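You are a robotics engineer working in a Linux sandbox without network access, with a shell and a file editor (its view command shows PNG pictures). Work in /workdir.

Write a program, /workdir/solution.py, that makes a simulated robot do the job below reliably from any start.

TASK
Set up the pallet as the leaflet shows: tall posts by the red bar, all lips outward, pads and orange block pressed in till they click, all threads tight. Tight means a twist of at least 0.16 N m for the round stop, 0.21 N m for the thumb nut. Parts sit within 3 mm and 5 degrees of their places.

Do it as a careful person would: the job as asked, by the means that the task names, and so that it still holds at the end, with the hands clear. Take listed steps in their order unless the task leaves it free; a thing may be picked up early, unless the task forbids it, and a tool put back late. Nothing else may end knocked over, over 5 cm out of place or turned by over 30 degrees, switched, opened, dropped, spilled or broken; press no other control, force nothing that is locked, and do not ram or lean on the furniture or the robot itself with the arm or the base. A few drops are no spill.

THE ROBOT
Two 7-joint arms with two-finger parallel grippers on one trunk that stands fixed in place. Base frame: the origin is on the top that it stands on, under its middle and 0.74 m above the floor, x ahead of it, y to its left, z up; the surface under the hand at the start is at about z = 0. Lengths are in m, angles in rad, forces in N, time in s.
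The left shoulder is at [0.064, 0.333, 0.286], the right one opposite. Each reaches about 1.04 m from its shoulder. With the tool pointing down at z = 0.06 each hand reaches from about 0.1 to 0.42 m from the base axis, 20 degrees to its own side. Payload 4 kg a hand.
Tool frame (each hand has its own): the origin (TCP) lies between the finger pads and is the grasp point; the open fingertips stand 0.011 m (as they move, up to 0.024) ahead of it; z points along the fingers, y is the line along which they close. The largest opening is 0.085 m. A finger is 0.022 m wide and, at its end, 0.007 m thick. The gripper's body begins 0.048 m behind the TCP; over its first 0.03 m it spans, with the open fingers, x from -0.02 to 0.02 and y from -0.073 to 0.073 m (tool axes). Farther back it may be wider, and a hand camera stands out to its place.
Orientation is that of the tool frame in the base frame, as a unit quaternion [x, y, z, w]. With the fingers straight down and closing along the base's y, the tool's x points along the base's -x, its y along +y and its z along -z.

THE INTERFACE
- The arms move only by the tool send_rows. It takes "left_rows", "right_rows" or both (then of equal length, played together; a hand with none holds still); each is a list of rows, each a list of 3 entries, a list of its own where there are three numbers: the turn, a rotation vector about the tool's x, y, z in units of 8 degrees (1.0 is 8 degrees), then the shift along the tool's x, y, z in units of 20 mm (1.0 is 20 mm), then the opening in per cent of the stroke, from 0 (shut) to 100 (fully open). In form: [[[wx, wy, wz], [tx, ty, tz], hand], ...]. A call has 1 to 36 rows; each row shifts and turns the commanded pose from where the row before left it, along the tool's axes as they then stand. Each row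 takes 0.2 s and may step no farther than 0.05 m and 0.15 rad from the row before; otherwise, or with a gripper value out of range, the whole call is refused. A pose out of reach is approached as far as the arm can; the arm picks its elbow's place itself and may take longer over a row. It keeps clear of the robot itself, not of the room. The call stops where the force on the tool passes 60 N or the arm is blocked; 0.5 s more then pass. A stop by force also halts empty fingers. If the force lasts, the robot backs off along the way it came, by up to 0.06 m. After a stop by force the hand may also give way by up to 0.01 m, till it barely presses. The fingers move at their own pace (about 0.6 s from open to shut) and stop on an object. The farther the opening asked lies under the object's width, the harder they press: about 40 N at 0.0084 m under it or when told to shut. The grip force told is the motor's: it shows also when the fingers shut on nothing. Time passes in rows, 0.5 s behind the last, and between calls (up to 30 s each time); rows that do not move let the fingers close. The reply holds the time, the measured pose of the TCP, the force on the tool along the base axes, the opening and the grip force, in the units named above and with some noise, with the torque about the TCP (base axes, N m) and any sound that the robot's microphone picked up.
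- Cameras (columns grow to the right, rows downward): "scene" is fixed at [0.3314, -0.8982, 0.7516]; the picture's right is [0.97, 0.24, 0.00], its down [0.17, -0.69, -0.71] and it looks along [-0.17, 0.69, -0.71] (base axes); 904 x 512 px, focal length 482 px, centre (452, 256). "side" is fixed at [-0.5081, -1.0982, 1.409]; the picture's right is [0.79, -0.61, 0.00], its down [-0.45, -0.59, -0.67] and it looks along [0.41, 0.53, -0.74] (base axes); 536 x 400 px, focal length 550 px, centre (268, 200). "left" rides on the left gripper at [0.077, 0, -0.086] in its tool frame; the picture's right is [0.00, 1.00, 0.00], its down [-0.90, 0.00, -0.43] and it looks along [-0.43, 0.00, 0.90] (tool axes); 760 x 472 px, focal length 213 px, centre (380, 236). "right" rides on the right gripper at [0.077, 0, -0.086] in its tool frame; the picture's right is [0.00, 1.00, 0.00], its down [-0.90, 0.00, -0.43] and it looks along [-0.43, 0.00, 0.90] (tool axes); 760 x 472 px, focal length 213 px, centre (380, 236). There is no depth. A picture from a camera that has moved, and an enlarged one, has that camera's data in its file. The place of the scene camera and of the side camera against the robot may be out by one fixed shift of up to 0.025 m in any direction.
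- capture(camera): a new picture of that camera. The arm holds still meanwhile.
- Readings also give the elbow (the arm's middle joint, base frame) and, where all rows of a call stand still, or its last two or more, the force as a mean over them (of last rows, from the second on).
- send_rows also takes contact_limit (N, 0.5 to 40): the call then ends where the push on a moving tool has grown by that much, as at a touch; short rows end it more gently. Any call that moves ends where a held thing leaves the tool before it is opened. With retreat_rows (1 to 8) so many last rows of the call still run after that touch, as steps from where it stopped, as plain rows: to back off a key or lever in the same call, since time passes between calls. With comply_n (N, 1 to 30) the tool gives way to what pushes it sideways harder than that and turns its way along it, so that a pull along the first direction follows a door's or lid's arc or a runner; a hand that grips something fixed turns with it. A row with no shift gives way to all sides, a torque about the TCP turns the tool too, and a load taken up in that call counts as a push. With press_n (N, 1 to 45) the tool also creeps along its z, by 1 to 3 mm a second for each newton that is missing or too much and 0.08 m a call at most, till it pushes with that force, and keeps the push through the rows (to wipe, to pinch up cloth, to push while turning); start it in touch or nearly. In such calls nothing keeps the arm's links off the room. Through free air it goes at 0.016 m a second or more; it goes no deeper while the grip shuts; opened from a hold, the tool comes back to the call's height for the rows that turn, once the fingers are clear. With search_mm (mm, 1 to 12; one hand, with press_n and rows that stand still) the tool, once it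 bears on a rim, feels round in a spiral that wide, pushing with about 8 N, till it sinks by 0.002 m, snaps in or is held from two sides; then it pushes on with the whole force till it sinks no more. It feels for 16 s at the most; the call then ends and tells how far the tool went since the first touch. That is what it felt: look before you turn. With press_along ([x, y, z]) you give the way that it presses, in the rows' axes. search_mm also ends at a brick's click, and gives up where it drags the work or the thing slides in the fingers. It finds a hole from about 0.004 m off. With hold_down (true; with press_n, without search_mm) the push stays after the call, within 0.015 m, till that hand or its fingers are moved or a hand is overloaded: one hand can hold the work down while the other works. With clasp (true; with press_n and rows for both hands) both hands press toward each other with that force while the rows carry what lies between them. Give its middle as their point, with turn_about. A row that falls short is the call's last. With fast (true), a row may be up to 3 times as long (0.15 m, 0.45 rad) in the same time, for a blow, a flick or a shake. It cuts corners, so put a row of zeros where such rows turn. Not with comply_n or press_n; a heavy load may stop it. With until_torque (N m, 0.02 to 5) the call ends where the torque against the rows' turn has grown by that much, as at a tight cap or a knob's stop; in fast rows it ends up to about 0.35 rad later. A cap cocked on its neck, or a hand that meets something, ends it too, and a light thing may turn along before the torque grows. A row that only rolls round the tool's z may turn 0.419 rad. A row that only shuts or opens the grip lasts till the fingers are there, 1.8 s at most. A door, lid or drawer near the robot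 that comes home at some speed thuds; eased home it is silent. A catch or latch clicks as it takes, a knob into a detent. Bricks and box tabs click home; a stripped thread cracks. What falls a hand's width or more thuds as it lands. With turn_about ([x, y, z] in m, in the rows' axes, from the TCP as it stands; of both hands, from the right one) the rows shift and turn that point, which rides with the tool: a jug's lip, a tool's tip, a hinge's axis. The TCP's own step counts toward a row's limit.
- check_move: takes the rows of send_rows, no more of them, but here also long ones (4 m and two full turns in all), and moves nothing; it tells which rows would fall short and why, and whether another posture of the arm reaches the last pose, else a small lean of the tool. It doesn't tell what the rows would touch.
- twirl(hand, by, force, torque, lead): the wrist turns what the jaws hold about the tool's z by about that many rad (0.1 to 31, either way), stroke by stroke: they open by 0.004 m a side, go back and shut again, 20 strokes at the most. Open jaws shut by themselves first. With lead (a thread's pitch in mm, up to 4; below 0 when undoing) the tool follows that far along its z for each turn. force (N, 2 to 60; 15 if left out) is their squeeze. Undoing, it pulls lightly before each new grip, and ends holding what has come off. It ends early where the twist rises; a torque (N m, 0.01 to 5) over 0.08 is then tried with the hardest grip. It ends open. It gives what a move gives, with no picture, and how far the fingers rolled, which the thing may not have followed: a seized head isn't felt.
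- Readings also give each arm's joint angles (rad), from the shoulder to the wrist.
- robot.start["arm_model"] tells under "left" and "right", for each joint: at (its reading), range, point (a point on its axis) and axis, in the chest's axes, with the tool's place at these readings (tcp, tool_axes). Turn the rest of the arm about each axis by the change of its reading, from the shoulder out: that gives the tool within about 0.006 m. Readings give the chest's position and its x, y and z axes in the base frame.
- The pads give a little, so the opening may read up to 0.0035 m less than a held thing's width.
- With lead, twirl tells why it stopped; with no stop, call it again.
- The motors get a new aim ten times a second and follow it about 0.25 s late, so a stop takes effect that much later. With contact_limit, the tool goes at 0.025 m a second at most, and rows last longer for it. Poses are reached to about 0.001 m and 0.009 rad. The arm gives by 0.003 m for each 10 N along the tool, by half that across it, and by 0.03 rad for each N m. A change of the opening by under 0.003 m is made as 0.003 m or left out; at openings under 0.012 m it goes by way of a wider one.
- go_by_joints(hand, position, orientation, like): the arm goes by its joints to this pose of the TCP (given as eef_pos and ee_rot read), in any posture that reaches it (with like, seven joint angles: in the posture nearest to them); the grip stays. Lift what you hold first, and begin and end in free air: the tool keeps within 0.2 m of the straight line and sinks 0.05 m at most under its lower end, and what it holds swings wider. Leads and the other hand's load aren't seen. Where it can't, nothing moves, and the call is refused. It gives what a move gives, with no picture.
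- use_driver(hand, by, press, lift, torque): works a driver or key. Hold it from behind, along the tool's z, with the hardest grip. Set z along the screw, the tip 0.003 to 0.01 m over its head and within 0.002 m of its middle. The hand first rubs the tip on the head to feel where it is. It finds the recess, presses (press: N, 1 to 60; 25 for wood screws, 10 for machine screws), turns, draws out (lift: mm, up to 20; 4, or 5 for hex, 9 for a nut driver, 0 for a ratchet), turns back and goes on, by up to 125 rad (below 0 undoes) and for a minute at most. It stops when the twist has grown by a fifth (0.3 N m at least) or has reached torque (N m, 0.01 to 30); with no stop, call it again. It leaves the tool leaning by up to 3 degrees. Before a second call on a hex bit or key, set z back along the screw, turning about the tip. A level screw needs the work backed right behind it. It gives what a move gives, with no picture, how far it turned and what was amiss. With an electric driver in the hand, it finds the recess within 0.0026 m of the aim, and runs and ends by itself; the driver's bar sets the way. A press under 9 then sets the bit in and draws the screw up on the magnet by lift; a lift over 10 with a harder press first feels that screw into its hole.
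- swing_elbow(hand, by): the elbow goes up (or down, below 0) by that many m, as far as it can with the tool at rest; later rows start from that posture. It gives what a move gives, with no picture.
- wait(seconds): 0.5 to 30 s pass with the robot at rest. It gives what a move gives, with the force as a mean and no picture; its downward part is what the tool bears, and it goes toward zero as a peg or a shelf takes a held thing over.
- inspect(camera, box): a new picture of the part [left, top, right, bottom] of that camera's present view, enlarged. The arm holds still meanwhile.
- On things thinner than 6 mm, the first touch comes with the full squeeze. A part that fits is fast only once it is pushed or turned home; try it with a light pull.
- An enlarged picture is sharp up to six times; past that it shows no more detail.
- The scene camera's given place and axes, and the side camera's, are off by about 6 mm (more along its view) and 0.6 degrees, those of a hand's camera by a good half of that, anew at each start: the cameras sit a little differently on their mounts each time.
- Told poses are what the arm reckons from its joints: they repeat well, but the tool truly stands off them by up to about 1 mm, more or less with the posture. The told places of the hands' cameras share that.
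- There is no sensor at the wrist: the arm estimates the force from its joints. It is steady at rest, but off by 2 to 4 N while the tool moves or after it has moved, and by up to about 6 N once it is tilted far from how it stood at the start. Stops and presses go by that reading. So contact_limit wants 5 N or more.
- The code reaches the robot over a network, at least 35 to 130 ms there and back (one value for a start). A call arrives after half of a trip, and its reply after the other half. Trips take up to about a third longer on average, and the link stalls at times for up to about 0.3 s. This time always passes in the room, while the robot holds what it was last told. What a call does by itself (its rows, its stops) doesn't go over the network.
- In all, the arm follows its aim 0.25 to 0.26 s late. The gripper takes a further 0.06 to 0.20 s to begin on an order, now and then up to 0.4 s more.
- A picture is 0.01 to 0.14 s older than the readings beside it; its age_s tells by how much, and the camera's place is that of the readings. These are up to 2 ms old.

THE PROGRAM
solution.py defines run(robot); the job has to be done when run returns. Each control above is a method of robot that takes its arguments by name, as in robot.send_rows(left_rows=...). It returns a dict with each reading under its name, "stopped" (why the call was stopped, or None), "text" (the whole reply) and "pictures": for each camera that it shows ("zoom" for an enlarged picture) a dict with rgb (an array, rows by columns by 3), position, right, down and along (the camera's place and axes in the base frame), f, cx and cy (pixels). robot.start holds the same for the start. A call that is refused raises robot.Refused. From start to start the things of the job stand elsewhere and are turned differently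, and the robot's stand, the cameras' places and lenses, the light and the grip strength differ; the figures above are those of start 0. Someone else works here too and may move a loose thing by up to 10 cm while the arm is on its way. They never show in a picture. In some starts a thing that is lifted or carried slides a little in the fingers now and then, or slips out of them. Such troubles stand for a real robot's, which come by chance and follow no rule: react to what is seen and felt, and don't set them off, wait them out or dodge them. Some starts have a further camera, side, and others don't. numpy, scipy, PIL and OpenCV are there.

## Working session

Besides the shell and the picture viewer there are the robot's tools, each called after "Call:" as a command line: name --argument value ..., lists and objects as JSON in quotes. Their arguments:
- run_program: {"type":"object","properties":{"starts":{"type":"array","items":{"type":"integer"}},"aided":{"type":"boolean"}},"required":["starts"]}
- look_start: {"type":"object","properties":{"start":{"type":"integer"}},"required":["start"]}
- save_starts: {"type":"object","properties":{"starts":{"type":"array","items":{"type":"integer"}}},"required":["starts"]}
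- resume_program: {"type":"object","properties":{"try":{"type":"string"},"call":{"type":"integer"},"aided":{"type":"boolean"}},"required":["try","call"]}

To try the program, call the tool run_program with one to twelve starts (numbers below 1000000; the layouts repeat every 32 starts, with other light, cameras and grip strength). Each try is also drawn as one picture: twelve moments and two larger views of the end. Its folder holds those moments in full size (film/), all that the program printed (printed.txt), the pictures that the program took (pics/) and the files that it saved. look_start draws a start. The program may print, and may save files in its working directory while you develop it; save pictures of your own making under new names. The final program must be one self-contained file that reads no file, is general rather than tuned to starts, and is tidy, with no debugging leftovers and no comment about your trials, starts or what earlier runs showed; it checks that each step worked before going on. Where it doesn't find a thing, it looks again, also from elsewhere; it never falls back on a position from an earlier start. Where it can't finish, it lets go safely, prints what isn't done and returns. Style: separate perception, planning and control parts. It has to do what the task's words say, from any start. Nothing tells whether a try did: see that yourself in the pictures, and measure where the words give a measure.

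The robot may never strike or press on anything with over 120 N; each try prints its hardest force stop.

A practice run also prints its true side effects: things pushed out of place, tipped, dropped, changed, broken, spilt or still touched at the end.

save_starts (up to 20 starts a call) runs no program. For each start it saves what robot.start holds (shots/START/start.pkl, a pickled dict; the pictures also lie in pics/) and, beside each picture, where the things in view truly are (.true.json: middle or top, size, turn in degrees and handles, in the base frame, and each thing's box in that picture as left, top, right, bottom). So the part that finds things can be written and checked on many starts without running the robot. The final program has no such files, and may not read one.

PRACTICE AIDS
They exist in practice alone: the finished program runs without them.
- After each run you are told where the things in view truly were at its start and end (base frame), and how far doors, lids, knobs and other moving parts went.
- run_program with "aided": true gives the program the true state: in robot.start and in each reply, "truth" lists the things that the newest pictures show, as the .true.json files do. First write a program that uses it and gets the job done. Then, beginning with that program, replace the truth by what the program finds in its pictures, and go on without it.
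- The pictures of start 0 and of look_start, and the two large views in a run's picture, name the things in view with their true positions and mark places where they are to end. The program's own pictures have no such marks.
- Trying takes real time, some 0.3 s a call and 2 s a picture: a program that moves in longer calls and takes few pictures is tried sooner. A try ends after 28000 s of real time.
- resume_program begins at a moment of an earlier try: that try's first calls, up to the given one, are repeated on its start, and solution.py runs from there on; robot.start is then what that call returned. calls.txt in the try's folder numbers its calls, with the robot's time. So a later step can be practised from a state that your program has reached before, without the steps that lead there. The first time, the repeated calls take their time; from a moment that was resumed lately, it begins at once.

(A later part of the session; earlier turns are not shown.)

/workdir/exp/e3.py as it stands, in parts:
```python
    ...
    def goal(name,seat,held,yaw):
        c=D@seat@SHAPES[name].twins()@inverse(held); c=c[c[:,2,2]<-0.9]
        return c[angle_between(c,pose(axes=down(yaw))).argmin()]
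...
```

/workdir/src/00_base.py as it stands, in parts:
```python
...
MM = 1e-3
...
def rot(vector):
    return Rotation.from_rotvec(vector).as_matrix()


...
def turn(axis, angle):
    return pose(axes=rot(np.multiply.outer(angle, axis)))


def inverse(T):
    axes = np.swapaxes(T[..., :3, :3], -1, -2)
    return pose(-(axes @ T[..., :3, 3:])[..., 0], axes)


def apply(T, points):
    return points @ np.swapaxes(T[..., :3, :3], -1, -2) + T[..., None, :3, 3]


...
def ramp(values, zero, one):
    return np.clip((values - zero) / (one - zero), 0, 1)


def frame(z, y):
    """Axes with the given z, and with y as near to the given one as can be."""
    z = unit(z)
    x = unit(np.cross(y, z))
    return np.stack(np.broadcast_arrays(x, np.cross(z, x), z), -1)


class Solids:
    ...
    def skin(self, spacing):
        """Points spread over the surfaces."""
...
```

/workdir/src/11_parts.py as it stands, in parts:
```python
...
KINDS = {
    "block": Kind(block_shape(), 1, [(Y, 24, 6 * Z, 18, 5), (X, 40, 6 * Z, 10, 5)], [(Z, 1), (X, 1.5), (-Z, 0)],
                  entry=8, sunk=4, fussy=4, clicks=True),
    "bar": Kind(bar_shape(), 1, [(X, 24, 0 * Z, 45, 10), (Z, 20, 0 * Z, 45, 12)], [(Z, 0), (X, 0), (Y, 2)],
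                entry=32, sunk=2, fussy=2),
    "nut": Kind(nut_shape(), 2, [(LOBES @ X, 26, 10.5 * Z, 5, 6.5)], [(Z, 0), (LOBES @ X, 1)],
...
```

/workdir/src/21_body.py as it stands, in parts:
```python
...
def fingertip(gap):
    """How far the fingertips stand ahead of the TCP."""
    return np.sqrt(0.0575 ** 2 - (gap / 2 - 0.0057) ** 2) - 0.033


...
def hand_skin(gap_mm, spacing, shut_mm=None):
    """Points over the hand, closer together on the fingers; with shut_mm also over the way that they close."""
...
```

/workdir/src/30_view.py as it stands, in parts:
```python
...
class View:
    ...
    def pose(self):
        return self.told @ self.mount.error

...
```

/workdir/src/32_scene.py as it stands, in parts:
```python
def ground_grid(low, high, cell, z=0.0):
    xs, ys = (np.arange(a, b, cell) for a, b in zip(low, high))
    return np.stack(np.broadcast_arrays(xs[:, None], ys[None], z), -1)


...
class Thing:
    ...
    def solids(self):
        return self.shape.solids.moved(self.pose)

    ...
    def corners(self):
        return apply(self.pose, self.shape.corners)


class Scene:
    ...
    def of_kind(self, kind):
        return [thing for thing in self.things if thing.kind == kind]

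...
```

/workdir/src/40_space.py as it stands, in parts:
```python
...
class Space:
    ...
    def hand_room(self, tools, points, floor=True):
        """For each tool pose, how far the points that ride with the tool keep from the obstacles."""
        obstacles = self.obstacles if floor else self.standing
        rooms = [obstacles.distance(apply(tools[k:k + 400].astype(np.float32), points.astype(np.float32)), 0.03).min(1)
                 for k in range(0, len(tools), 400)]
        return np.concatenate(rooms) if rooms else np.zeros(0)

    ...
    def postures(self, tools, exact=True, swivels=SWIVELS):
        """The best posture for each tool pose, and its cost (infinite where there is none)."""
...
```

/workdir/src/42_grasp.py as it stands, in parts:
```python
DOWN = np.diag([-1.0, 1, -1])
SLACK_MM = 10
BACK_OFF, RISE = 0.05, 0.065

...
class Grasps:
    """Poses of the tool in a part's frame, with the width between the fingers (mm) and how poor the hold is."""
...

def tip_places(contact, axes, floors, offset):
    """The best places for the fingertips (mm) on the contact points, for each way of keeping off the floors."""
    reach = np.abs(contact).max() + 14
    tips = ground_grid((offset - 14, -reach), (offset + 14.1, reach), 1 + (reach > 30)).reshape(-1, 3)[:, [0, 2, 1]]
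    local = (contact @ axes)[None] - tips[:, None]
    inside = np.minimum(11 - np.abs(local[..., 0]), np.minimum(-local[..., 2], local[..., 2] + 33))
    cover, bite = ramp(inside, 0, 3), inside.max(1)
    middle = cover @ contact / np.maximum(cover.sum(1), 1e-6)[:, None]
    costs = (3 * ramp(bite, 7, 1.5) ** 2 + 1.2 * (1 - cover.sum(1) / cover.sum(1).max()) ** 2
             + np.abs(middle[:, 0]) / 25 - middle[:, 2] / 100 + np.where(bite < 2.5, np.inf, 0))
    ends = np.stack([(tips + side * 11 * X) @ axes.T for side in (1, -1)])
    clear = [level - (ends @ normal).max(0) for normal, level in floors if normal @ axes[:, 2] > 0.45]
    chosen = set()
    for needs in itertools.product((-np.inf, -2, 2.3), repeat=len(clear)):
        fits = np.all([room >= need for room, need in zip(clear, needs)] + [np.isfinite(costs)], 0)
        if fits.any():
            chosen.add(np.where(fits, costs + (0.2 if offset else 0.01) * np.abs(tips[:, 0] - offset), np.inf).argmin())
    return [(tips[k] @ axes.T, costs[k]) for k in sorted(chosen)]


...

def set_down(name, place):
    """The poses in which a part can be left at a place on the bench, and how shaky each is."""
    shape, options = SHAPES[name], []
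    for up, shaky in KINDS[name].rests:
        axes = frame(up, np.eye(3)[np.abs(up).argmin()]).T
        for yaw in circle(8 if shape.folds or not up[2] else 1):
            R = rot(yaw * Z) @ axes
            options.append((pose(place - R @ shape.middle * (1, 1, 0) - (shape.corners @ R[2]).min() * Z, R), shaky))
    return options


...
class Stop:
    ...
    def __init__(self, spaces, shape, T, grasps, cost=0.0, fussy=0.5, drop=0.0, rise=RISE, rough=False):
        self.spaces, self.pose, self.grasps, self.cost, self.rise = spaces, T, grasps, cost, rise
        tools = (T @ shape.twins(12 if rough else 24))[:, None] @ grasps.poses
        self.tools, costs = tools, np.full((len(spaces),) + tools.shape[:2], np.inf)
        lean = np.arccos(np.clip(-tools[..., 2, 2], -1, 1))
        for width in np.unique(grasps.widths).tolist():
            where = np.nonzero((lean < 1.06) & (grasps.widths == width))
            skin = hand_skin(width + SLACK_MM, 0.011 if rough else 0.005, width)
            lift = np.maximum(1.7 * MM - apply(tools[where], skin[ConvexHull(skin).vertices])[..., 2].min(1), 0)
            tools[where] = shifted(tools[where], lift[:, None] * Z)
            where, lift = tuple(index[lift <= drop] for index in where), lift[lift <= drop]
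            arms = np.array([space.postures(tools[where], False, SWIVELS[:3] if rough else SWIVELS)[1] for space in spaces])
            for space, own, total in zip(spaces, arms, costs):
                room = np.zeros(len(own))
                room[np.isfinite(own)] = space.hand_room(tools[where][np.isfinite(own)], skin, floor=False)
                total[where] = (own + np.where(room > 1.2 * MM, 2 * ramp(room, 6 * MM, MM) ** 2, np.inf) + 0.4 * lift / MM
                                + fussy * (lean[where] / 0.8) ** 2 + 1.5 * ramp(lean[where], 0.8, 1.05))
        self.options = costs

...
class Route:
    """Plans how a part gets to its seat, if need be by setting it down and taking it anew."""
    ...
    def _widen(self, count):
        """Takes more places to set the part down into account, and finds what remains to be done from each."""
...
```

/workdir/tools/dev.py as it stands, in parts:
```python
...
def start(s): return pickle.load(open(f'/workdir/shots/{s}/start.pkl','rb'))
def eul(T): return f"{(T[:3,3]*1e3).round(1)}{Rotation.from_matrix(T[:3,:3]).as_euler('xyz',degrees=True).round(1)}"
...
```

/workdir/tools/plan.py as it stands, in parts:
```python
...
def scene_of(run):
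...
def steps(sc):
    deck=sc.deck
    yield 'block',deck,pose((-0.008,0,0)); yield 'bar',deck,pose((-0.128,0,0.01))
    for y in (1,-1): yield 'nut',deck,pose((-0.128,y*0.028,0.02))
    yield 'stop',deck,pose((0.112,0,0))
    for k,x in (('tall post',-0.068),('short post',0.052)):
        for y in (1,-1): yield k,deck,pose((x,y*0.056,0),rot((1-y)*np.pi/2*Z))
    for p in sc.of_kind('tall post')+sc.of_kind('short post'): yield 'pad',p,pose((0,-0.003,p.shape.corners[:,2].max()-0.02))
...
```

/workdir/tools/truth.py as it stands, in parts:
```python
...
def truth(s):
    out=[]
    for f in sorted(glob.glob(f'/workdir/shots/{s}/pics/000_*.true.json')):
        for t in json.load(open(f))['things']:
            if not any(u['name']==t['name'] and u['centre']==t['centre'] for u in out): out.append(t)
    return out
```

```bash
cd /workdir; cat tools/build.py tools/dev.py tools/plan.py tools/rec.py tools/truth.py exp/dbg.py exp/survey.py; ls runs runs/013_start11 shots/0
```

```text
"""build.py [exp.py [max_prefix]] : concatenates src/*.py (and an experiment) into solution.py"""
import sys,glob,os
top=sys.argv[2] if len(sys.argv)>2 else '99'
s=''.join(open(f).read() for f in sorted(glob.glob('/workdir/src/*.py')) if os.path.basename(f)[:2]<=top)
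if len(sys.argv)>1:
    for f in sys.argv[1].split(','): s+='\n\n'+open(f).read()
open('/workdir/solution.py','w').write(s)
compile(s,'solution.py','exec')
print(len(s.splitlines()),'lines')
import glob,os,sys,pickle,time
sys.path.insert(0,'/workdir/tools')
from mont import mont
for _f in sorted(glob.glob('/workdir/src/*.py')): exec(compile(open(_f).read(),_f,'exec'))
np.set_printoptions(precision=3,suppress=True,linewidth=170)
def overlay(shape,T,view,reach=1*MM,img=None,crop=False):
    im=view.rgb.copy() if img is None else img
    e=find_edges(shape,T,view,reach)
    px=view.project(apply(T,e.points))[0]
    for p,w,o in zip(px,e.weights,e.misfit(T)[0]):
        c=(0,255,0) if w>0.1 and abs(o)<0.5*MM else (255,255,0) if w>0.1 else (255,0,255)
        cv2.circle(im,tuple(np.round(p*16).astype(int).tolist()),12,c,-1,cv2.LINE_AA,4)
    return im
def wire(im,view,solids,col=(255,0,0)):
    for c in solids.corners():
        px,d=view.project(c)
        if (d>0.01).all(): cv2.polylines(im,[cv2.convexHull(np.round(px*8).astype(np.int32))],True,col,1,cv2.LINE_AA,3)
    return im
def start(s): return pickle.load(open(f'/workdir/shots/{s}/start.pkl','rb'))
def eul(T): return f"{(T[:3,3]*1e3).round(1)}{Rotation.from_matrix(T[:3,:3]).as_euler('xyz',degrees=True).round(1)}"
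def log(*a): print(*a)
def load(run,fresh=True):
    """views of a recorded run, and a Scene"""
    d=pickle.load(open(glob.glob(f'/workdir/runs/{run}/rec.pkl')[0],'rb')); st=d['start']
    arms=[Arm(h,Kinematics(st['arm_model'][h],np.array(st['chest position']))) for h in SIDES]
    mounts={}; views=[]
    for k,r in enumerate(d['rec']):
        p=dict(r['pic']); p['rgb']=cv2.imdecode(p['rgb'],1)
        m=mounts.setdefault(r['camera'],Mount())
        if not fresh: m.error=r['mount']
        v=View(p,m,Solids(*r['screens'])); v.camera=r['camera']; v.number=k; v.time=r['time']; v.arms=r['arms']; views.append(v)
    for a,(q,t,g) in zip(arms,d['rec'][-1]['arms']): a.q,a.tool,a.gap=q,t,g
    return views,Scene(arms),d
def things_of(d): return [Thing(k,(SHAPES[k] if k in SHAPES else LARGE[k][0]),T,s) for k,T,s in d['things']]
def crop(im,view,T,shape,size=300,m=1.25):
    c,dep=view.project(apply(T,shape.middle[None])); r=shape.radius*m*view.f/dep[0]
    M=np.array([[size/2/r,0,size/2-c[0,0]*size/2/r],[0,size/2/r,size/2-c[0,1]*size/2/r]])
    out=cv2.warpAffine(im,M,(size,size),flags=cv2.INTER_CUBIC); return out,M
def show(shape,T,view,size=300,gain=1.0,dots=True):
    out,M=crop(np.clip(view.rgb*gain,0,255).astype(np.uint8),view,T,shape,size)
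    if dots:
        e=find_edges(shape,T,view,1*MM); px=view.project(apply(T,e.points))[0]@M[:,:2].T+M[:,2]
        for p,w,o in zip(px,e.weights,e.misfit(T)[0]):
            cv2.circle(out,tuple(np.round(p*16).astype(int).tolist()),14,(0,255,0) if w>0.1 and abs(o)<0.5*MM else (255,255,0) if w>0.1 else (255,0,255),-1,cv2.LINE_AA,4)
    return out
exec(open('/workdir/tools/rec.py').read().split("if __name__")[0])
def log(*a): print('     ',*a)
def scene_of(run):
    f=f'runs/{run}/scene.pkl'
    views,sc,d=load(run,False); sc.bench=d['bench']; sc.doubt=0.01; sc.unexplored=0
    if not os.path.exists(f):
        L=[(t.kind,t.pose,1) for t in things_of(d) if t.kind in LARGE]
        for t,kind,sp,s2 in spots_of(run):
            if len(sp.views)>=2: th=recognise(sp,[kind],s2); L.append((kind,th.pose,th.score))
        pickle.dump(L,open(f,'wb'))
    sc.things=things_of(dict(things=pickle.load(open(f,'rb')))); sc.deck.pose[2,3]=0.026; sc.bench[2,3]=0
    return sc
def steps(sc):
    deck=sc.deck
    yield 'block',deck,pose((-0.008,0,0)); yield 'bar',deck,pose((-0.128,0,0.01))
    for y in (1,-1): yield 'nut',deck,pose((-0.128,y*0.028,0.02))
    yield 'stop',deck,pose((0.112,0,0))
    for k,x in (('tall post',-0.068),('short post',0.052)):
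        for y in (1,-1): yield k,deck,pose((x,y*0.056,0),rot((1-y)*np.pi/2*Z))
    for p in sc.of_kind('tall post')+sc.of_kind('short post'): yield 'pad',p,pose((0,-0.003,p.shape.corners[:,2].max()-0.02))
if __name__=='__main__':
  for k in KINDS: t0=time.time(); print(k,len(grasps_for(k).costs),round(time.time()-t0,1),end='; ')
  for run in sys.argv[1:]:
    _l=log; log=lambda *a:None; sc=scene_of(run); log=_l; print(run)
    for kind,base,seat in steps(sc):
        loose=[t for t in sc.of_kind(kind) if t.base is None]
        if not loose: continue
        th=loose[0]; S=base.pose@seat; print('  ',kind,eul(th.pose))
        for n in range(5):
            t0=time.time(); r=Route(sc,th,S); leg=r.first_leg()
            if leg is None: print('      NO PLAN',round(time.time()-t0,1)); break
            reach,seated=r.second_leg(leg[0].arm,leg[1]); 
            if time.time()-t0>4: print('      slow',round(time.time()-t0,1))
            if seated: break
            th.pose=reach.tool@inverse(leg[1].poses[0]); th.pose[2,3]-=th.corners[:,2].min()
        th.pose=S; th.base=base
        if KINDS[kind].pitch: p=plan_turning(sc,th,S); print('      turn',p and (p[0].side,p[1],p[3]))
exec(open('/workdir/tools/dev.py').read())
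from truth import truth
COL={'tall post':'cream','short post':'cream','round stop':'cream','end bar':'red','rest pad':'blue','data block':'orange','thumb nut':'black'}
KIND={'round stop':'stop','end bar':'bar','rest pad':'pad','data block':'block','thumb nut':'nut'}
FL=[]
def log(*a): FL.append(a[1:])
def spots_of(run):
    s=int(run.split('start')[1]); views,sc,d=load(run,False); sc.bench=d['bench']; sc.things=[t for t in things_of(d) if t.kind in LARGE]
    for t in truth(s%32):
        if t['name'] not in COL: continue
        P=np.array(t['centre']); vs=[v for v in views if v.f>500 and v.camera in SIDES and np.linalg.norm(v.project(P[None])[0]-v.size/2)<90 and v.project(P[None])[1]>0.1]
        yield t,KIND.get(t['name'],t['name']),Spot(COL[t['name']],P+np.random.default_rng(0).normal(size=3)*0.004,vs[:4]),sc
if __name__=='__main__':
  for run in sys.argv[2:]:
    for t,kind,sp,sc in spots_of(run):
        if sys.argv[1]!='all' and sp.colour not in sys.argv[1]: continue
        if len(sp.views)<2: print('few views',kind); continue
        FL.clear(); t0=time.time(); th=recognise(sp,[k for k in SHAPES if SHAPES[k].colour==sp.colour],sc)
        tilt=np.degrees(np.arccos(np.clip(th.pose[2,2],-1,1)))
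        allf=sorted({x for f in FL for x in f[1]},reverse=True)
        print(run[-2:],kind,'OK' if th.kind==kind else 'WRONG',f'{th.score:.2f}',((th.middle-t['centre'])*1e3).round(1),f"tilt {tilt:.0f}/{t['tilt']}",allf[:4],f'{time.time()-t0:.0f}s')
import json,pickle,glob
def truth(s):
    out=[]
    for f in sorted(glob.glob(f'/workdir/shots/{s}/pics/000_*.true.json')):
        for t in json.load(open(f))['things']:
            if not any(u['name']==t['name'] and u['centre']==t['centre'] for u in out): out.append(t)
    return out
import pickle,time,traceback,warnings
warnings.simplefilter("ignore")
np.set_printoptions(precision=3,suppress=True,linewidth=200)
LOGF=open('log.txt','w'); CLOCK=[0.0]; T0=time.time()
def log(*a):
    print(f'{CLOCK[0]:.0f}s/{time.time()-T0:.0f}',*a,file=LOGF,flush=True)
def eul(T): return f"{(T[:3,3]*1e3).round(1)}{Rotation.from_matrix(T[:3,:3]).as_euler('xyz',degrees=True).round(1)}"
_read0=Driver._read
def _read1(self,reply):
    CLOCK[0]=reply['time_s']; return _read0(self,reply)
Driver._read=_read1
REC=[]
_view0=Driver._view
def _view1(self,camera,picture):
    v=_view0(self,camera,picture); v.number=len(REC)
    REC.append(dict(camera=camera,time=CLOCK[0],pic={k:(cv2.imencode('.png',x)[1] if k=='rgb' else x) for k,x in picture.items()},
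        screens=(v.screens.poses,v.screens.halves,v.screens.rounds),arms=[(a.q,a.tool,a.gap) for a in self.arms],mount=v.mount.error.copy()))
    return v
Driver._view=_view1
def dump(robot,**extra):
    pickle.dump(dict(rec=REC,start={k:v for k,v in robot.start.items() if k!='pictures'},**extra),open('rec.pkl','wb'))
def run(robot):
    d=Driver(robot); sc=d.scene
    try:
        Lookout(d).survey(); log('done')
    except Exception: log(traceback.format_exc())
    finally: dump(robot,things=[(t.kind,t.pose,t.score) for t in sc.things],bench=sc.bench)
runs:
003_start0
004_start0
005_start14
006_start14
007_start14
008_start14
009_start14
010_start14
011_start11
011_start17
011_start23
012_start19
012_start24
012_start28
012_start29
012_start30
012_start4
012_start5
012_start9
013_start11
013_start17
013_start19
013_start24

runs/013_start11:
calls.txt
film
film.png
log.txt
pics
printed.txt
rec.pkl
scene.pkl
solution.py

shots/0:
pics
start.pkl
```

View /workdir/start0/pics/000_scene.png

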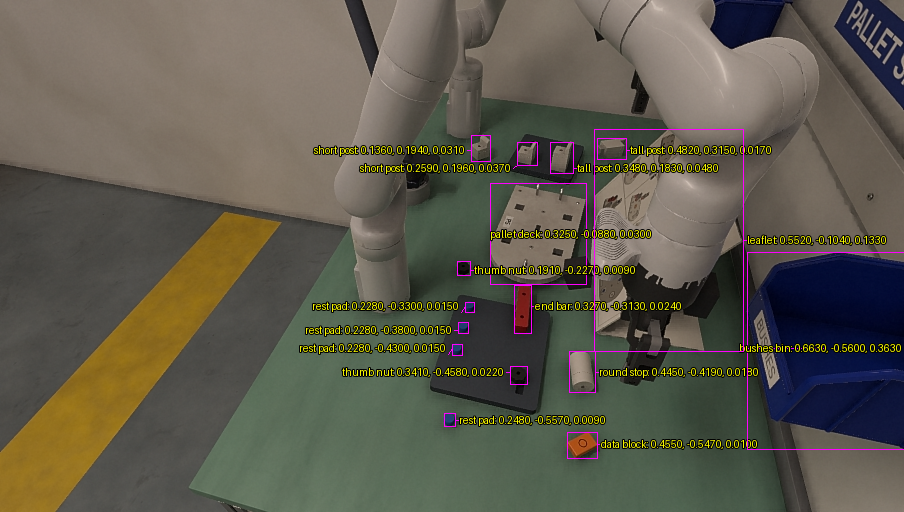

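```bash
cd /workdir && cat exp/e4.py exp/e5.py; cat runs/010_start14/calls.txt | tail -12 | cut -c1-400; export PYTHONPATH=$PYTHONPATH:tools OMP_NUM_THREADS=1; time python3 tools/plan.py 013_start11 2>&1 | cut -c1-220
```

```text
def run(robot):
    h='right'; l=robot.wait(seconds=0.5)
    def br(l,tag): print(tag,l['time_s'],l[h+'_eef_pos'],'q7',l[h+'_joint angles'][6],'F',l[h+'_force'],'M',l[h+'_wrist_torque'],l[h+'_finger_gap'],l[h+'_finger_force'],{k:l[k] for k in('stopped','fingers rolled','strokes','heard') if l.get(k)})
    br(l,'start')
    def row(roll=0,dz=0,gap=0.028): return [[0,0,roll/np.radians(8)],[0,0,dz/0.02],gap/0.085*100]
    def yaw(l): R=Rotation.from_quat(l[h+'_ee_rot']).as_matrix(); return np.arctan2(R[1,0],R[0,0])
    def wrap(a): return (a+np.pi)%(2*np.pi)-np.pi
    y0=yaw(l); tot=0
    br(robot.send_rows(right_rows=[row(gap=0.038)]),'open')
    for k in range(20):
        l=robot.send_rows(right_rows=[row(gap=0.024)]+[row(0.4,0.4/2/np.pi*0.001,0.024)]*6,until_torque=0.25)
        a=wrap(y0-yaw(l)-1.5)+1.5; tot+=a; br(l,(k,round(a,2),round(tot,1)))
        stop=l['stopped']
        n=int(np.ceil(abs(a)/0.4))
        l=robot.send_rows(right_rows=[row(gap=0.038)]+[row(-a/n,0,0.038)]*n)
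        if stop and tot>30: break
    l=robot.send_rows(right_rows=[row(gap=0)]); br(l,'hard')
    for k in range(12):
        l=robot.send_rows(right_rows=[row(0.015,0,0)]*(1 if k<8 else 8)); br(l,round(wrap(y0-yaw(l)),3))
    # does the deck slide?
    l=robot.send_rows(right_rows=[[[0,0,0],[0.1,0,0],0]]*5,contact_limit=30); br(l,'push')
    l=robot.send_rows(right_rows=[row(gap=0.038)]);br(l,'open')
def run(robot):
    b=Rb(robot);b.setup();h='right'
    b.M[h].error=twisted(np.eye(4),np.array([-1.2201,-3.9738,5.5697,0.8037,1.9071,3.1481])*1e-3)
    D=pose([0.29041,0.09963,0.02673],rot(Z*np.radians(-89.89)))
    b.jump('left',pose([0.35,0.5,0.35],down(0.6)))
    b.jump(h,pose([0.35,-0.3,0.35],down(0.6)))
    def find(name,P,ups,half,yaws=(0.8,2.0)):
        vs=b.orbit(h,P,0.22,half,name,[(y,0.1,0) for y in yaws])
        return loc(SHAPES[name],vs,P,ors(ups))
    def grasp(name,T,g,width):
        b.hand(h,width+0.014); pre=g@pose([0,0,-0.07]); b.jump(h,shifted(pre,0.1*Z)); b.jump(h,pre); b.line(h,g,0.015); b.hand(h,0); b.brief(h,'shut')
        held=inverse(b.T(h))@T
        b.line(h,shifted(g,0.12*Z),0.02)
        sh=SHAPES[name]
        v=b.view(h,apply(b.T(h)@held,sh.middle[None])[0],0.04,name+'_held')
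        T2=fit(sh,b.T(h)@held,[v],(2,1.2,0.7),slack=(0.001,)*3+(0.03,)*3)
        print('held',eul(held),'seen',eul(inverse(b.T(h))@T2),agreement(sh,T2,[v]))
        return inverse(b.T(h))@T2
    def put(name,T,held,width):
        g=T@inverse(held)
        b.jump(h,shifted(g,0.12*Z)); b.line(h,shifted(g,0.01*Z),0.02); b.line(h,g,0.003); b.brief(h,'put')
        b.view(h,T[:3,3],0.04,name+'_put')
        b.hand(h,width+0.014); b.view(h,T[:3,3],0.04,name+'_let')
        b.line(h,g@pose([0,0,-0.07]),0.015); b.view(h,T[:3,3],0.05,name+'_let'); b.line(h,shifted(g@pose([0,0,-0.07]),0.1*Z))
    def tilted(tip,lean,t):
        # the hand leans toward the horizontal direction lean; camera on the upper side
        z=-(np.cos(t)*Z+np.sin(t)*lean); R=frame(z,np.cross(Z,lean))
        if R[2,0]<0: R=R@rot(Z*np.pi)
        return pose(tip-0.0235*z,R)
    # pad, upside down -> side -> stem
    T=find('pad',[0.153,-0.255,0.009],[Z,-Z],0.025,(2.6,1.8))
    c=apply(T,np.array([[0,0,0.005]]))[0]; t=np.radians(48); lean=unit([1,0.3,0])
    tip=c.copy(); tip[2]=0.0015+11*MM*np.sin(t); tip=tip-lean*0.0045
    g=tilted(tip,lean,t); held=grasp('pad',T,g,0.018)
    # turn about the closing axis, so that the hand leans the other way
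    T1=inverse(np.eye(4))@pose(axes=rot(np.cross(Z,lean)*-np.pi/2))@pose(axes=T[:3,:3])
    T1=pose([0.30,-0.52,0.009],rot(Z*2.5)@T1[:3,:3]); g1=T1@inverse(held)
    low=apply(g1,np.array([[0.011,0,0.0235],[-0.011,0,0.0235]]))[:,2].min(); print('low',low,'tool',eul(g1))
    put('pad',shifted(T1,Z*max(0.001,0.002-low)),held,0.018)
    T=find('pad',[0.30,-0.52,0.009],[X,Z,-Z,unit([1,0,0.6])],0.04,(0.3,1.5))
    b.save()
1 3.8 s go_by_joints
2 18.1 s go_by_joints
<sys>:0: UserWarning: Gimbal lock detected. Setting third angle to zero since it is not possible to uniquely determine all angles.
/workdir/tools/plan.py:30: UserWarning: Gimbal lock detected. Setting third angle to zero since it is not possible to uniquely determine all angles.
  t0=time.time(); r=Route(sc,th,S); leg=r.first_leg()
block 300 0.2; bar 104 0.3; nut 152 0.1; stop 40 0.0; tall post 52 0.1; short post 106 0.1; pad 154 0.1; 013_start11
   block [ 477.8 -545.     8. ][ 0.   0.  56.8]
      plan right direct cost 2.3 grasp [ 0.  -4.6 27.2][180.  15. -90.] 0.4 pick 0.1
   bar [ 372.1 -358.6   12. ][-79.1  90.    0. ]
      NO PLAN 2.8
   nut [ 351.7 -600.3   15.9][ 90.3 -11.5  -2.3]
      plan right direct cost 4.0 grasp [  5.8 -14.1  27.1][-180.    45.   -67.5] 0.4 pick 0.7
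      turn ('left', array([ 1.6  ,  0.542, -0.001,  1.728,  0.   ,  0.872, -1.134]), 2.5)
   nut [ 405.6 -265.1    0. ][  0.    0.  -85.7]
      plan left direct cost 0.9 grasp [-1.5  3.7 27. ][-180.     0.   -67.5] 0.0 pick 0.0
      turn ('left', array([ 1.591,  0.648, -0.   ,  1.522,  0.   ,  0.972,  0.708]), 2.356194490192345)
   stop [ 172.6 -480.    19.2][-89.5  10.1  38.6]
      plan right [ 223.5 -757.7   17.5][  0. -90.   0.] cost 6.7 grasp [  0.  -13.3  37.5][-0. 60. 90.] -0.2 pick 0.4
      plan right direct cost 1.3 grasp [ 0.  -9.4 55.4][180.  45. -90.] -0.2 pick 0.5
      turn ('left', array([ 1.121,  0.653, -0.   ,  1.472,  0.   ,  1.017, -1.178]), 2.5)
   tall post [312.6 175.4  18. ][  0.    0.  -84.2]
      NO PLAN 2.8
   tall post [408.7  12.   12. ][ -0.    0.  158.2]
      plan left direct cost 0.8 grasp [ 0.  -4.8 50.2][180. -30.  90.] -0.1 pick 0.2
   short post [223.2 166.3  18. ][  0.    0.  -84.1]
      plan right [439.9 320.8  12. ][ 0.  0. -0.] cost 8.1 grasp [ 0.  -3.7 29.5][180. -30.  90.] 0.0 pick 0.6
      NO PLAN 3.2
   short post [225.9 -13.7  19. ][90.  -0.  -2.1]
      NO PLAN 3.1
   pad [ 244.6 -401.8   14. ][ -0.   -0.  -94.3]
      plan left direct cost 3.5 grasp [ 0.  -1.4 28.9][180. -15.  90.] 0.9 pick 1.0
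   pad [ 240.1 -451.8   14. ][ -0.   -0.  -87.2]
      plan right [ 193.5 -757.7    8. ][ 0.  0. 90.] cost 24.0 grasp [ 0.  -1.4 28.9][180.  15. -90.] 0.9 pick 1.2
      plan right [ 193.5 -757.7    8. ][ 0.  0. 90.] cost 21.9 grasp [ 0.   0.  22.4][180.   0.  90.] -0.0 pick 0.0
      plan right [ 193.5 -757.7    8. ][ 0.  0. 90.] cost 21.9 grasp [ 0.   0.  22.4][180.   0.  90.] -0.0 pick 0.0
      plan right [ 193.5 -757.7    8. ][ 0.  0. 90.] cost 21.9 grasp [ 0.   0.  22.4][180.   0.  90.] -0.0 pick 0.0
      plan right [ 193.5 -757.7    8. ][ 0.  0. 90.] cost 21.9 grasp [ 0.   0.  22.4][180.   0.  90.] -0.0 pick 0.0
   pad [ 235.5 -501.6   14. ][ 0.   0.  83.8]
      plan right direct cost 3.5 grasp [ 0.  -1.4 28.9][180.  15. -90.] 0.9 pick 1.0
   pad [ 309.6 -652.5    8. ][ -0.   -0.  -89.1]
      plan right [ 396.5 -258.9    8. ][ 0.  0. 90.] cost 6.1 grasp [ 0.   0.  22.4][180.   0.  90.] -0.0 pick 0.0
      plan left direct cost 1.1 grasp [ 0.   4.  27.4][180.   0. -90.] 0.4 pick 0.0
real	0m27.514s
user	0m27.265s
sys	0m0.245s
```

```bash
cd /workdir && export PYTHONPATH=$PYTHONPATH:tools; python3 - <<'E'
from truth import truth
import json
for t in truth(11): print(json.dumps({k:v for k,v in t.items() if k not in('box','handles')})[:260])
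E
ls runs/010_start14; tail -20 runs/010_start14/log.txt | cut -c1-300
```

```text
{"name": "pallet deck", "centre": [0.174, -0.148, 0.03], "size": [0.3, 0.17, 0.059], "yaw": 3.0, "tilt": 0, "foot_top_z": [0.0, 0.059]}
{"name": "tall post", "centre": [0.313, 0.176, 0.048], "size": [0.034, 0.038, 0.084], "yaw": -84.0, "tilt": 0, "foot_top_z": [0.006, 0.09]}
{"name": "tall post", "centre": [0.409, 0.012, 0.042], "size": [0.034, 0.038, 0.084], "yaw": 158.0, "tilt": 0, "foot_top_z": [0.0, 0.084]}
{"name": "short post", "centre": [0.224, 0.167, 0.037], "size": [0.034, 0.038, 0.062], "yaw": -84.0, "tilt": 0, "foot_top_z": [0.006, 0.068]}
{"name": "short post", "centre": [0.226, -0.032, 0.019], "size": [0.034, 0.038, 0.062], "yaw": -2.0, "tilt": 90, "foot_top_z": [0.0, 0.038]}
{"name": "end bar", "centre": [0.372, -0.358, 0.012], "size": [0.024, 0.1, 0.02], "yaw": 79.0, "tilt": 90, "foot_top_z": [0.0, 0.024]}
{"name": "rest pad", "centre": [0.245, -0.402, 0.015], "size": [0.018, 0.018, 0.018], "yaw": -95.0, "tilt": 0, "foot_top_z": [0.006, 0.024]}
{"name": "rest pad", "centre": [0.24, -0.452, 0.015], "size": [0.018, 0.018, 0.018], "yaw": -95.0, "tilt": 0, "foot_top_z": [0.007, 0.024]}
{"name": "rest pad", "centre": [0.236, -0.501, 0.015], "size": [0.018, 0.018, 0.018], "yaw": -95.0, "tilt": 0, "foot_top_z": [0.007, 0.024]}
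{"name": "rest pad", "centre": [0.31, -0.653, 0.009], "size": [0.018, 0.018, 0.018], "yaw": -98.0, "tilt": 0, "foot_top_z": [0.0, 0.018]}
{"name": "data block", "centre": [0.478, -0.545, 0.01], "size": [0.04, 0.024, 0.02], "yaw": -123.0, "tilt": 0, "foot_top_z": [0.0, 0.02]}
{"name": "round stop", "centre": [0.154, -0.457, 0.018], "size": [0.035, 0.035, 0.06], "yaw": 129.0, "tilt": 90, "foot_top_z": [0.0, 0.035]}
{"name": "thumb nut", "centre": [0.352, -0.61, 0.014], "size": [0.028, 0.028, 0.017], "yaw": 178.0, "tilt": 90, "foot_top_z": [-0.002, 0.031]}
{"name": "thumb nut", "centre": [0.406, -0.266, 0.009], "size": [0.028, 0.028, 0.017], "yaw": -86.0, "tilt": 0, "foot_top_z": [0.0, 0.017]}
{"name": "bushes bin", "centre": [0.663, -0.66, 0.363], "size": [0.135, 0.177, 0.1], "yaw": -90.0, "tilt": 1, "foot_top_z": [0.312, 0.414]}
{"name": "dowels bin", "centre": [0.663, 0.26, 0.363], "size": [0.135, 0.177, 0.1], "yaw": -90.0, "tilt": 1, "foot_top_z": [0.312, 0.414]}
calls.txt
film
film.png
pics
printed.txt
solution.pytail: cannot open 'runs/010_start14/log.txt' for reading: No such file or directory
```

```bash
cd /workdir && python3 - <<'E'
import re
s=open('src/42_grasp.py').read()
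a=s.index('def tip_places'); b=s.index('def set_down')
s=s[:a]+'''def tip_places(contact, body, axes, floors, offset):
    """The best places for the fingertips (mm) on the contact points, for each way of keeping off the floors."""
    reach = np.abs(contact).max() + 14
    tips = ground_grid((offset - 14, -reach), (offset + 14.1, reach), 1 + (reach > 30)).reshape(-1, 3)[:, [0, 2, 1]]
    local = (body @ axes)[None] - tips[:, None]
    tips = tips[~((np.abs(local[..., 0]) < 22) & (local[..., 2] < -FINGER_DEPTH_MM)).any(1)]
    local = (contact @ axes)[None] - tips[:, None]
    inside = np.minimum(11 - np.abs(local[..., 0]), -local[..., 2])
    cover, bite = ramp(inside, 0, 3), inside.max(1)
    middle = cover @ contact / np.maximum(cover.sum(1), 1e-6)[:, None]
    costs = (3 * ramp(bite, 7, 1.5) ** 2 + (1 - cover.sum(1) / max(cover.sum(1).max(), 1e-6)) ** 2
             + np.abs(middle[:, 0]) / 25 + np.where(bite < 2.5, np.inf, 0))
    ends = np.stack([(tips + side * 11 * X) @ axes.T for side in (1, -1)])
    clear = [level - (ends @ normal).max(0) for normal, level in floors if normal @ axes[:, 2] > 0.45]
    chosen = set()
    for needs in itertools.product((-np.inf, -2, 2.3), repeat=len(clear)):
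        fits = np.all([room >= need for room, need in zip(clear, needs)] + [np.isfinite(costs)], 0)
        if fits.any():
            chosen.add(np.where(fits, costs + (0.2 if offset else 0.01) * np.abs(tips[:, 0] - offset), np.inf).argmin())
    return [(tips[k] @ axes.T, costs[k]) for k in sorted(chosen)]


@functools.cache
def grasps_for(name):
    """A part's grasps: each of its pinches, come at from all round the closing axis."""
    kind, found = KINDS[name], []
    for axis, width, middle, breadth, height in kind.pinches:
        pinch = pose(middle * MM, frame(X if abs(axis[2]) else Z, axis))
        contact = np.array([(u, 0, v) for u in np.linspace(-breadth, breadth, 2 * int(breadth / 3) + 1)
                            for v in np.linspace(-height, height, 15)])
        body = np.unique(np.round(apply(inverse(pinch), kind.shape.solids.skin(4 * MM)) * (1, 0, 1) / MM), axis=0)
        floors = [(normal, (body @ normal).max()) for normal in (X, -X, Z, -Z)]
        if kind.shape.corners[:, 2].min() < -MM < MM < middle[2]:
            floors.append((-Z, middle[2]))
        for step in range(24 if kind.shape.folds == 1 or middle[1] else 13):
            axes = rot(step * np.pi / 12 * Y) @ DOWN
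            for offset in (0, 0.36 * max(breadth, 11), -0.36 * max(breadth, 11))[:1 if step % 6 else 3]:
                for tip, cost in tip_places(contact, body, axes, floors, offset):
                    tool = pinch @ pose(tip * MM - fingertip(width * MM) * axes[:, 2], axes)
                    found += [(either, width, cost + abs(middle[1]) / 30) for either in (tool, tool @ turn(Z, np.pi))]
    return Grasps(*map(np.array, zip(*found)))


'''+s[b:]
s=s.replace("SLACK_MM = 10\n","SLACK_MM, FINGER_DEPTH_MM = 10, 38\n")
s=s.replace("+ fussy * (lean[where] / 0.8) ** 2 + 1.5","+ 0.8 * lean[where] + fussy * (lean[where] / 0.8) ** 2 + 1.5")
open('src/42_grasp.py','w').write(s)
s=open('src/11_parts.py').read()
s=s.replace("[(X, 24, 0 * Z, 45, 10), (Z, 20, 0 * Z, 45, 12)], [(Z, 0), (X, 0), (Y, 2)],\n                entry","[(X, 24, 0 * Y, 45, 10), (Z, 20, 0 * Y, 45, 12), (X, 24, 34 * Y, 12, 10), (Z, 20, 34 * Y, 12, 12)],\n                [(Z, 0), (X, 0), (Y, 2)], entry")
open('src/11_parts.py','w').write(s)
E
export PYTHONPATH=$PYTHONPATH:tools OMP_NUM_THREADS=1; time python3 -W ignore tools/plan.py 013_start11 2>&1 | cut -c1-220
```

```text
block 306 0.1; Traceback (most recent call last):
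  File "/workdir/tools/plan.py", line 22, in <module>
    for k in KINDS: t0=time.time(); print(k,len(grasps_for(k).costs),round(time.time()-t0,1),end='; ')
                                                ~~~~~~~~~~^^^
  File "/workdir/src/42_grasp.py", line 56, in grasps_for
    for tip, cost in tip_places(contact, body, axes, floors, offset):
                     ~~~~~~~~~~^^^^^^^^^^^^^^^^^^^^^^^^^^^^^^^^^^^^^
  File "/workdir/src/42_grasp.py", line 29, in tip_places
    costs = (3 * ramp(bite, 7, 1.5) ** 2 + (1 - cover.sum(1) / max(cover.sum(1).max(), 1e-6)) ** 2
                                                                   ~~~~~~~~~~~~~~~~^^
    return umr_maximum(a, axis, None, out, keepdims, initial, where)
ValueError: zero-size array to reduction operation maximum which has no identity
real	0m0.681s
user	0m0.569s
sys	0m0.080s
```

```bash
cd /workdir && sed -i 's/max(cover.sum(1).max(), 1e-6)/cover.sum(1).max(initial=1e-6)/' src/42_grasp.py
export PYTHONPATH=$PYTHONPATH:tools OMP_NUM_THREADS=1; time python3 -W ignore tools/plan.py 013_start11 2>&1 | cut -c1-220
```

```text
block 306 0.1; bar 456 0.3; nut 152 0.0; stop 44 0.0; tall post 206 0.1; short post 226 0.1; pad 160 0.0; 013_start11
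   block [ 477.8 -545.     8. ][ 0.   0.  56.8]
      plan right direct cost 2.6 grasp [ 0.  -3.7 27.5][180.  15. -90.] 0.4 pick 0.4
   bar [ 372.1 -358.6   12. ][-79.1  90.    0. ]
      NO PLAN 7.9
   nut [ 351.7 -600.3   15.9][ 90.3 -11.5  -2.3]
      plan right direct cost 5.0 grasp [  5.6 -13.4  27.8][-180.    45.   -67.5] 0.3 pick 1.4
      turn ('left', array([ 1.6  ,  0.542, -0.001,  1.728,  0.   ,  0.872, -1.134]), 2.5)
   nut [ 405.6 -265.1    0. ][  0.    0.  -85.7]
      plan left direct cost 0.9 grasp [-1.5  3.7 27. ][-180.     0.   -67.5] 0.0 pick 0.0
      turn ('left', array([ 1.591,  0.648, -0.   ,  1.522,  0.   ,  0.972,  0.708]), 2.356194490192345)
   stop [ 172.6 -480.    19.2][-89.5  10.1  38.6]
      plan right [ 223.5 -757.7   17.5][  0. -90.   0.] cost 9.0 grasp [  0.  -13.2  21.4][-0. 60. 90.] 0.0 pick 0.7
      plan right direct cost 2.7 grasp [ 0.  -9.4 46.9][180.  45. -90.] 0.0 pick 1.1
      turn ('left', array([ 1.121,  0.653, -0.   ,  1.472,  0.   ,  1.017, -1.178]), 2.5)
   tall post [312.6 175.4  18. ][  0.    0.  -84.2]
      plan left direct cost 0.1 grasp [ 0.   0.  56.9][180.   0. 180.] 0.0 pick 0.1
   tall post [408.7  12.   12. ][ -0.    0.  158.2]
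      plan left direct cost 0.7 grasp [-3.2  0.  61.3][180.  15. 180.] 0.0 pick 0.3
   short post [223.2 166.3  18. ][  0.    0.  -84.1]
      plan right direct cost 0.3 grasp [ 0.   0.  35.4][180.   0.  90.] 0.1 pick 0.0
   short post [225.9 -13.7  19. ][90.  -0.  -2.1]
      plan left [439.9 339.8  19. ][90.  0. -0.] cost 8.9 grasp [ 0.   8.4 15. ][90. 90.  0.] 0.1 pick 0.0
      plan right [439.9 320.8  12. ][  0.   0. 135.] cost 7.7 grasp [ 0.  13.  36.5][180.  45.  90.] 0.2 pick 1.1
      plan left direct cost 0.0 grasp [ 0.   0.  34.9][180.   0. 180.] 0.0 pick 0.0
   pad [ 244.6 -401.8   14. ][ -0.   -0.  -94.3]
      plan left direct cost 3.9 grasp [ 0.  -1.4 28.9][180. -15.  90.] 0.8 pick 1.2
   pad [ 240.1 -451.8   14. ][ -0.   -0.  -87.2]
      plan right [ 193.5 -757.7    8. ][ 0.  0. 90.] cost 26.0 grasp [ 0.  -1.4 28.9][180.  15. -90.] 0.8 pick 1.4
      plan right [ 193.5 -757.7    8. ][ 0.  0. 90.] cost 23.5 grasp [ 0.   0.  21.4][180.   0. -90.] 0.0 pick 0.0
      plan right [ 193.5 -757.7    8. ][ 0.  0. 90.] cost 23.5 grasp [ 0.   0.  21.4][180.   0.  90.] 0.0 pick 0.0
      plan right [ 193.5 -757.7    8. ][ 0.  0. 90.] cost 23.5 grasp [ 0.   0.  21.4][180.   0.  90.] 0.0 pick 0.0
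      plan right [ 193.5 -757.7    8. ][ 0.  0. 90.] cost 23.5 grasp [ 0.   0.  21.4][180.   0.  90.] 0.0 pick 0.0
   pad [ 235.5 -501.6   14. ][ 0.   0.  83.8]
      plan right direct cost 3.9 grasp [ 0.  -1.4 28.9][180.  15. -90.] 0.8 pick 1.2
   pad [ 309.6 -652.5    8. ][ -0.   -0.  -89.1]
      plan right [ 396.5 -258.9    8. ][ 0.  0. 90.] cost 6.1 grasp [ 0.   0.  21.4][180.   0.  90.] 0.0 pick 0.0
      plan left direct cost 1.1 grasp [ 0.   4.  27.4][180.   0. -90.] 0.3 pick 0.0
real	0m26.382s
user	0m26.206s
sys	0m0.170s
```

```bash
cd /workdir && export PYTHONPATH=$PYTHONPATH:tools OMP_NUM_THREADS=1; cat > /tmp/d1.py <<'E'
import sys; sys.argv=['x']
exec(open('/workdir/tools/plan.py').read().split("if __name__=='__main__':\n  for k in KINDS")[0].replace("exec(open('/workdir/tools/rec.py').read().split(\"if __name__\")[0])","exec(open('/workdir/tools/rec.py').read().split('if __name__')[0])"))
sc=scene_of('013_start11')
n=0
for kind,base,seat in steps(sc):
    th=[t for t in sc.of_kind(kind) if t.base is None][0]; S=base.pose@seat
    if kind=='bar':
        r=Route(sc,th,S); g=r.grasps
        print('start ok',np.isfinite(r.start.costs).sum(1),'goal ok',np.isfinite(r.goal.costs).sum(1))
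        r._widen(2)
        for st,v in list(zip(r.stops,r.values))[16:24]: print(eul(st.pose),v,np.isfinite(st.costs).sum(1),np.isfinite(st.costs+r.start.costs).sum(),np.isfinite(st.costs+r.goal.costs).sum())
    if kind=='pad':
        n+=1
        r=Route(sc,th,S); g=r.grasps
        if n==2:
            print(eul(base.pose),eul(S))
            for k in np.flatnonzero(np.isfinite(r.goal.costs).any(0))[:20]: print(eul(g.poses[k]),g.costs[k].round(2),r.goal.costs[:,k])
            for k in range(12):
                t=r.goal.tools[:,k]; sk=hand_skin(28,0.005,18)
                print(eul(g.poses[k]),(r.spaces[0].hand_room(t,sk,False)*1e3).round(1)[[0,6,12,18]], [sp.postures(t[[0,6,12,18]],False)[1] for sp in r.spaces])
    th.pose=S; th.base=base
E
python3 -W ignore /tmp/d1.py | cut -c1-200
```

```text
start ok [0 0] goal ok [40 10]
[ 193.5 -757.7   50. ][90.  0. 90.] 13.021979689537371 [  0 148] 0 4
[ 193.5 -757.7   50. ][ 90.   0. 135.] 14.671303685025109 [  0 146] 0 4
[ 193.5 -757.7   50. ][ 90.   0. 180.] 18.98743329977263 [  0 138] 0 0
[ 193.5 -757.7   50. ][  90.    0. -135.] 18.21539573938685 [  0 134] 0 0
[ 193.5 -757.7   50. ][ 90.   0. -90.] 13.021979689537371 [  0 148] 0 4
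[ 193.5 -757.7   50. ][ 90.   0. -45.] 14.67130368502511 [  0 146] 0 4
[ 193.5 -757.7   50. ][90.  0. -0.] 18.98743329977263 [  0 138] 0 0
[ 193.5 -757.7   50. ][90.  0. 45.] 18.215395739386853 [  0 134] 0 0
[ 109.7 -207.9   26. ][  -0.    -0.  -176.7] [ 109.5 -204.9   78. ][  -0.    -0.  -176.7]
[ 0.   4.  27.4][180.   0.  90.] 0.35 [1.298   inf]
[ 0.  -4.  27.4][180.   0. -90.] 0.35 [1.298   inf]
[  0.  -16.2  24.2][180. -60.  90.] 2.29 [   inf 14.398]
[  0.  -14.   24.1][180. -60.  90.] 0.82 [   inf 14.524]
[ 0.   0.  27.4][180.   0.  90.] [-12.   -4.5   1.   -4.5] [array([0.576, 0.576, 0.601, 0.575]), array([inf, inf, inf, inf])]
[ 0.   0.  27.4][180.   0. -90.] [  1.   -4.5 -12.   -4.5] [array([0.601, 0.575, 0.576, 0.576]), array([inf, inf, inf, inf])]
[ 0.   0.  22.4][180.   0.  90.] [-12.   -4.5  -2.   -4.5] [array([0.597, 0.597, 0.624, 0.596]), array([inf, inf, inf, inf])]
[ 0.   0.  22.4][180.   0. -90.] [ -2.   -4.5 -12.   -4.5] [array([0.624, 0.596, 0.597, 0.597]), array([inf, inf, inf, inf])]
[ 0.   0.  21.4][180.   0.  90.] [-12.   -4.5  -3.   -4.5] [array([0.601, 0.601, 0.628, 0.6  ]), array([inf, inf, inf, inf])]
[ 0.   0.  21.4][180.   0. -90.] [ -3.   -4.5 -12.   -4.5] [array([0.628, 0.6  , 0.601, 0.601]), array([inf, inf, inf, inf])]
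[ 0.   4.  27.4][180.   0.  90.] [-15.9  -4.5   3.   -4.5] [array([0.756, 0.494, 0.578, 0.656]), array([inf, inf, inf, inf])]
[ 0.   4.  27.4][180.   0. -90.] [-3.  -4.5 -8.2 -4.5] [array([0.782, 0.493, 0.402, 0.657]), array([inf, inf, inf, inf])]
[ 0.   4.  22.4][180.   0.  90.] [-15.9  -4.5  -2.   -4.5] [array([0.777, 0.513, 0.587, 0.676]), array([inf, inf, inf, inf])]
[ 0.   4.  22.4][180.   0. -90.] [-3.  -4.5 -8.2 -4.5] [array([0.805, 0.512, 0.42 , 0.676]), array([inf, inf, inf, inf])]
[ 0.   4.  21.4][180.   0.  90.] [-15.9  -4.5  -3.   -4.5] [array([0.781, 0.517, 0.589, 0.68 ]), array([inf, inf, inf, inf])]
[ 0.   4.  21.4][180.   0. -90.] [-3.  -4.5 -8.2 -4.5] [array([0.809, 0.517, 0.424, 0.68 ]), array([inf, inf, inf, inf])]
```

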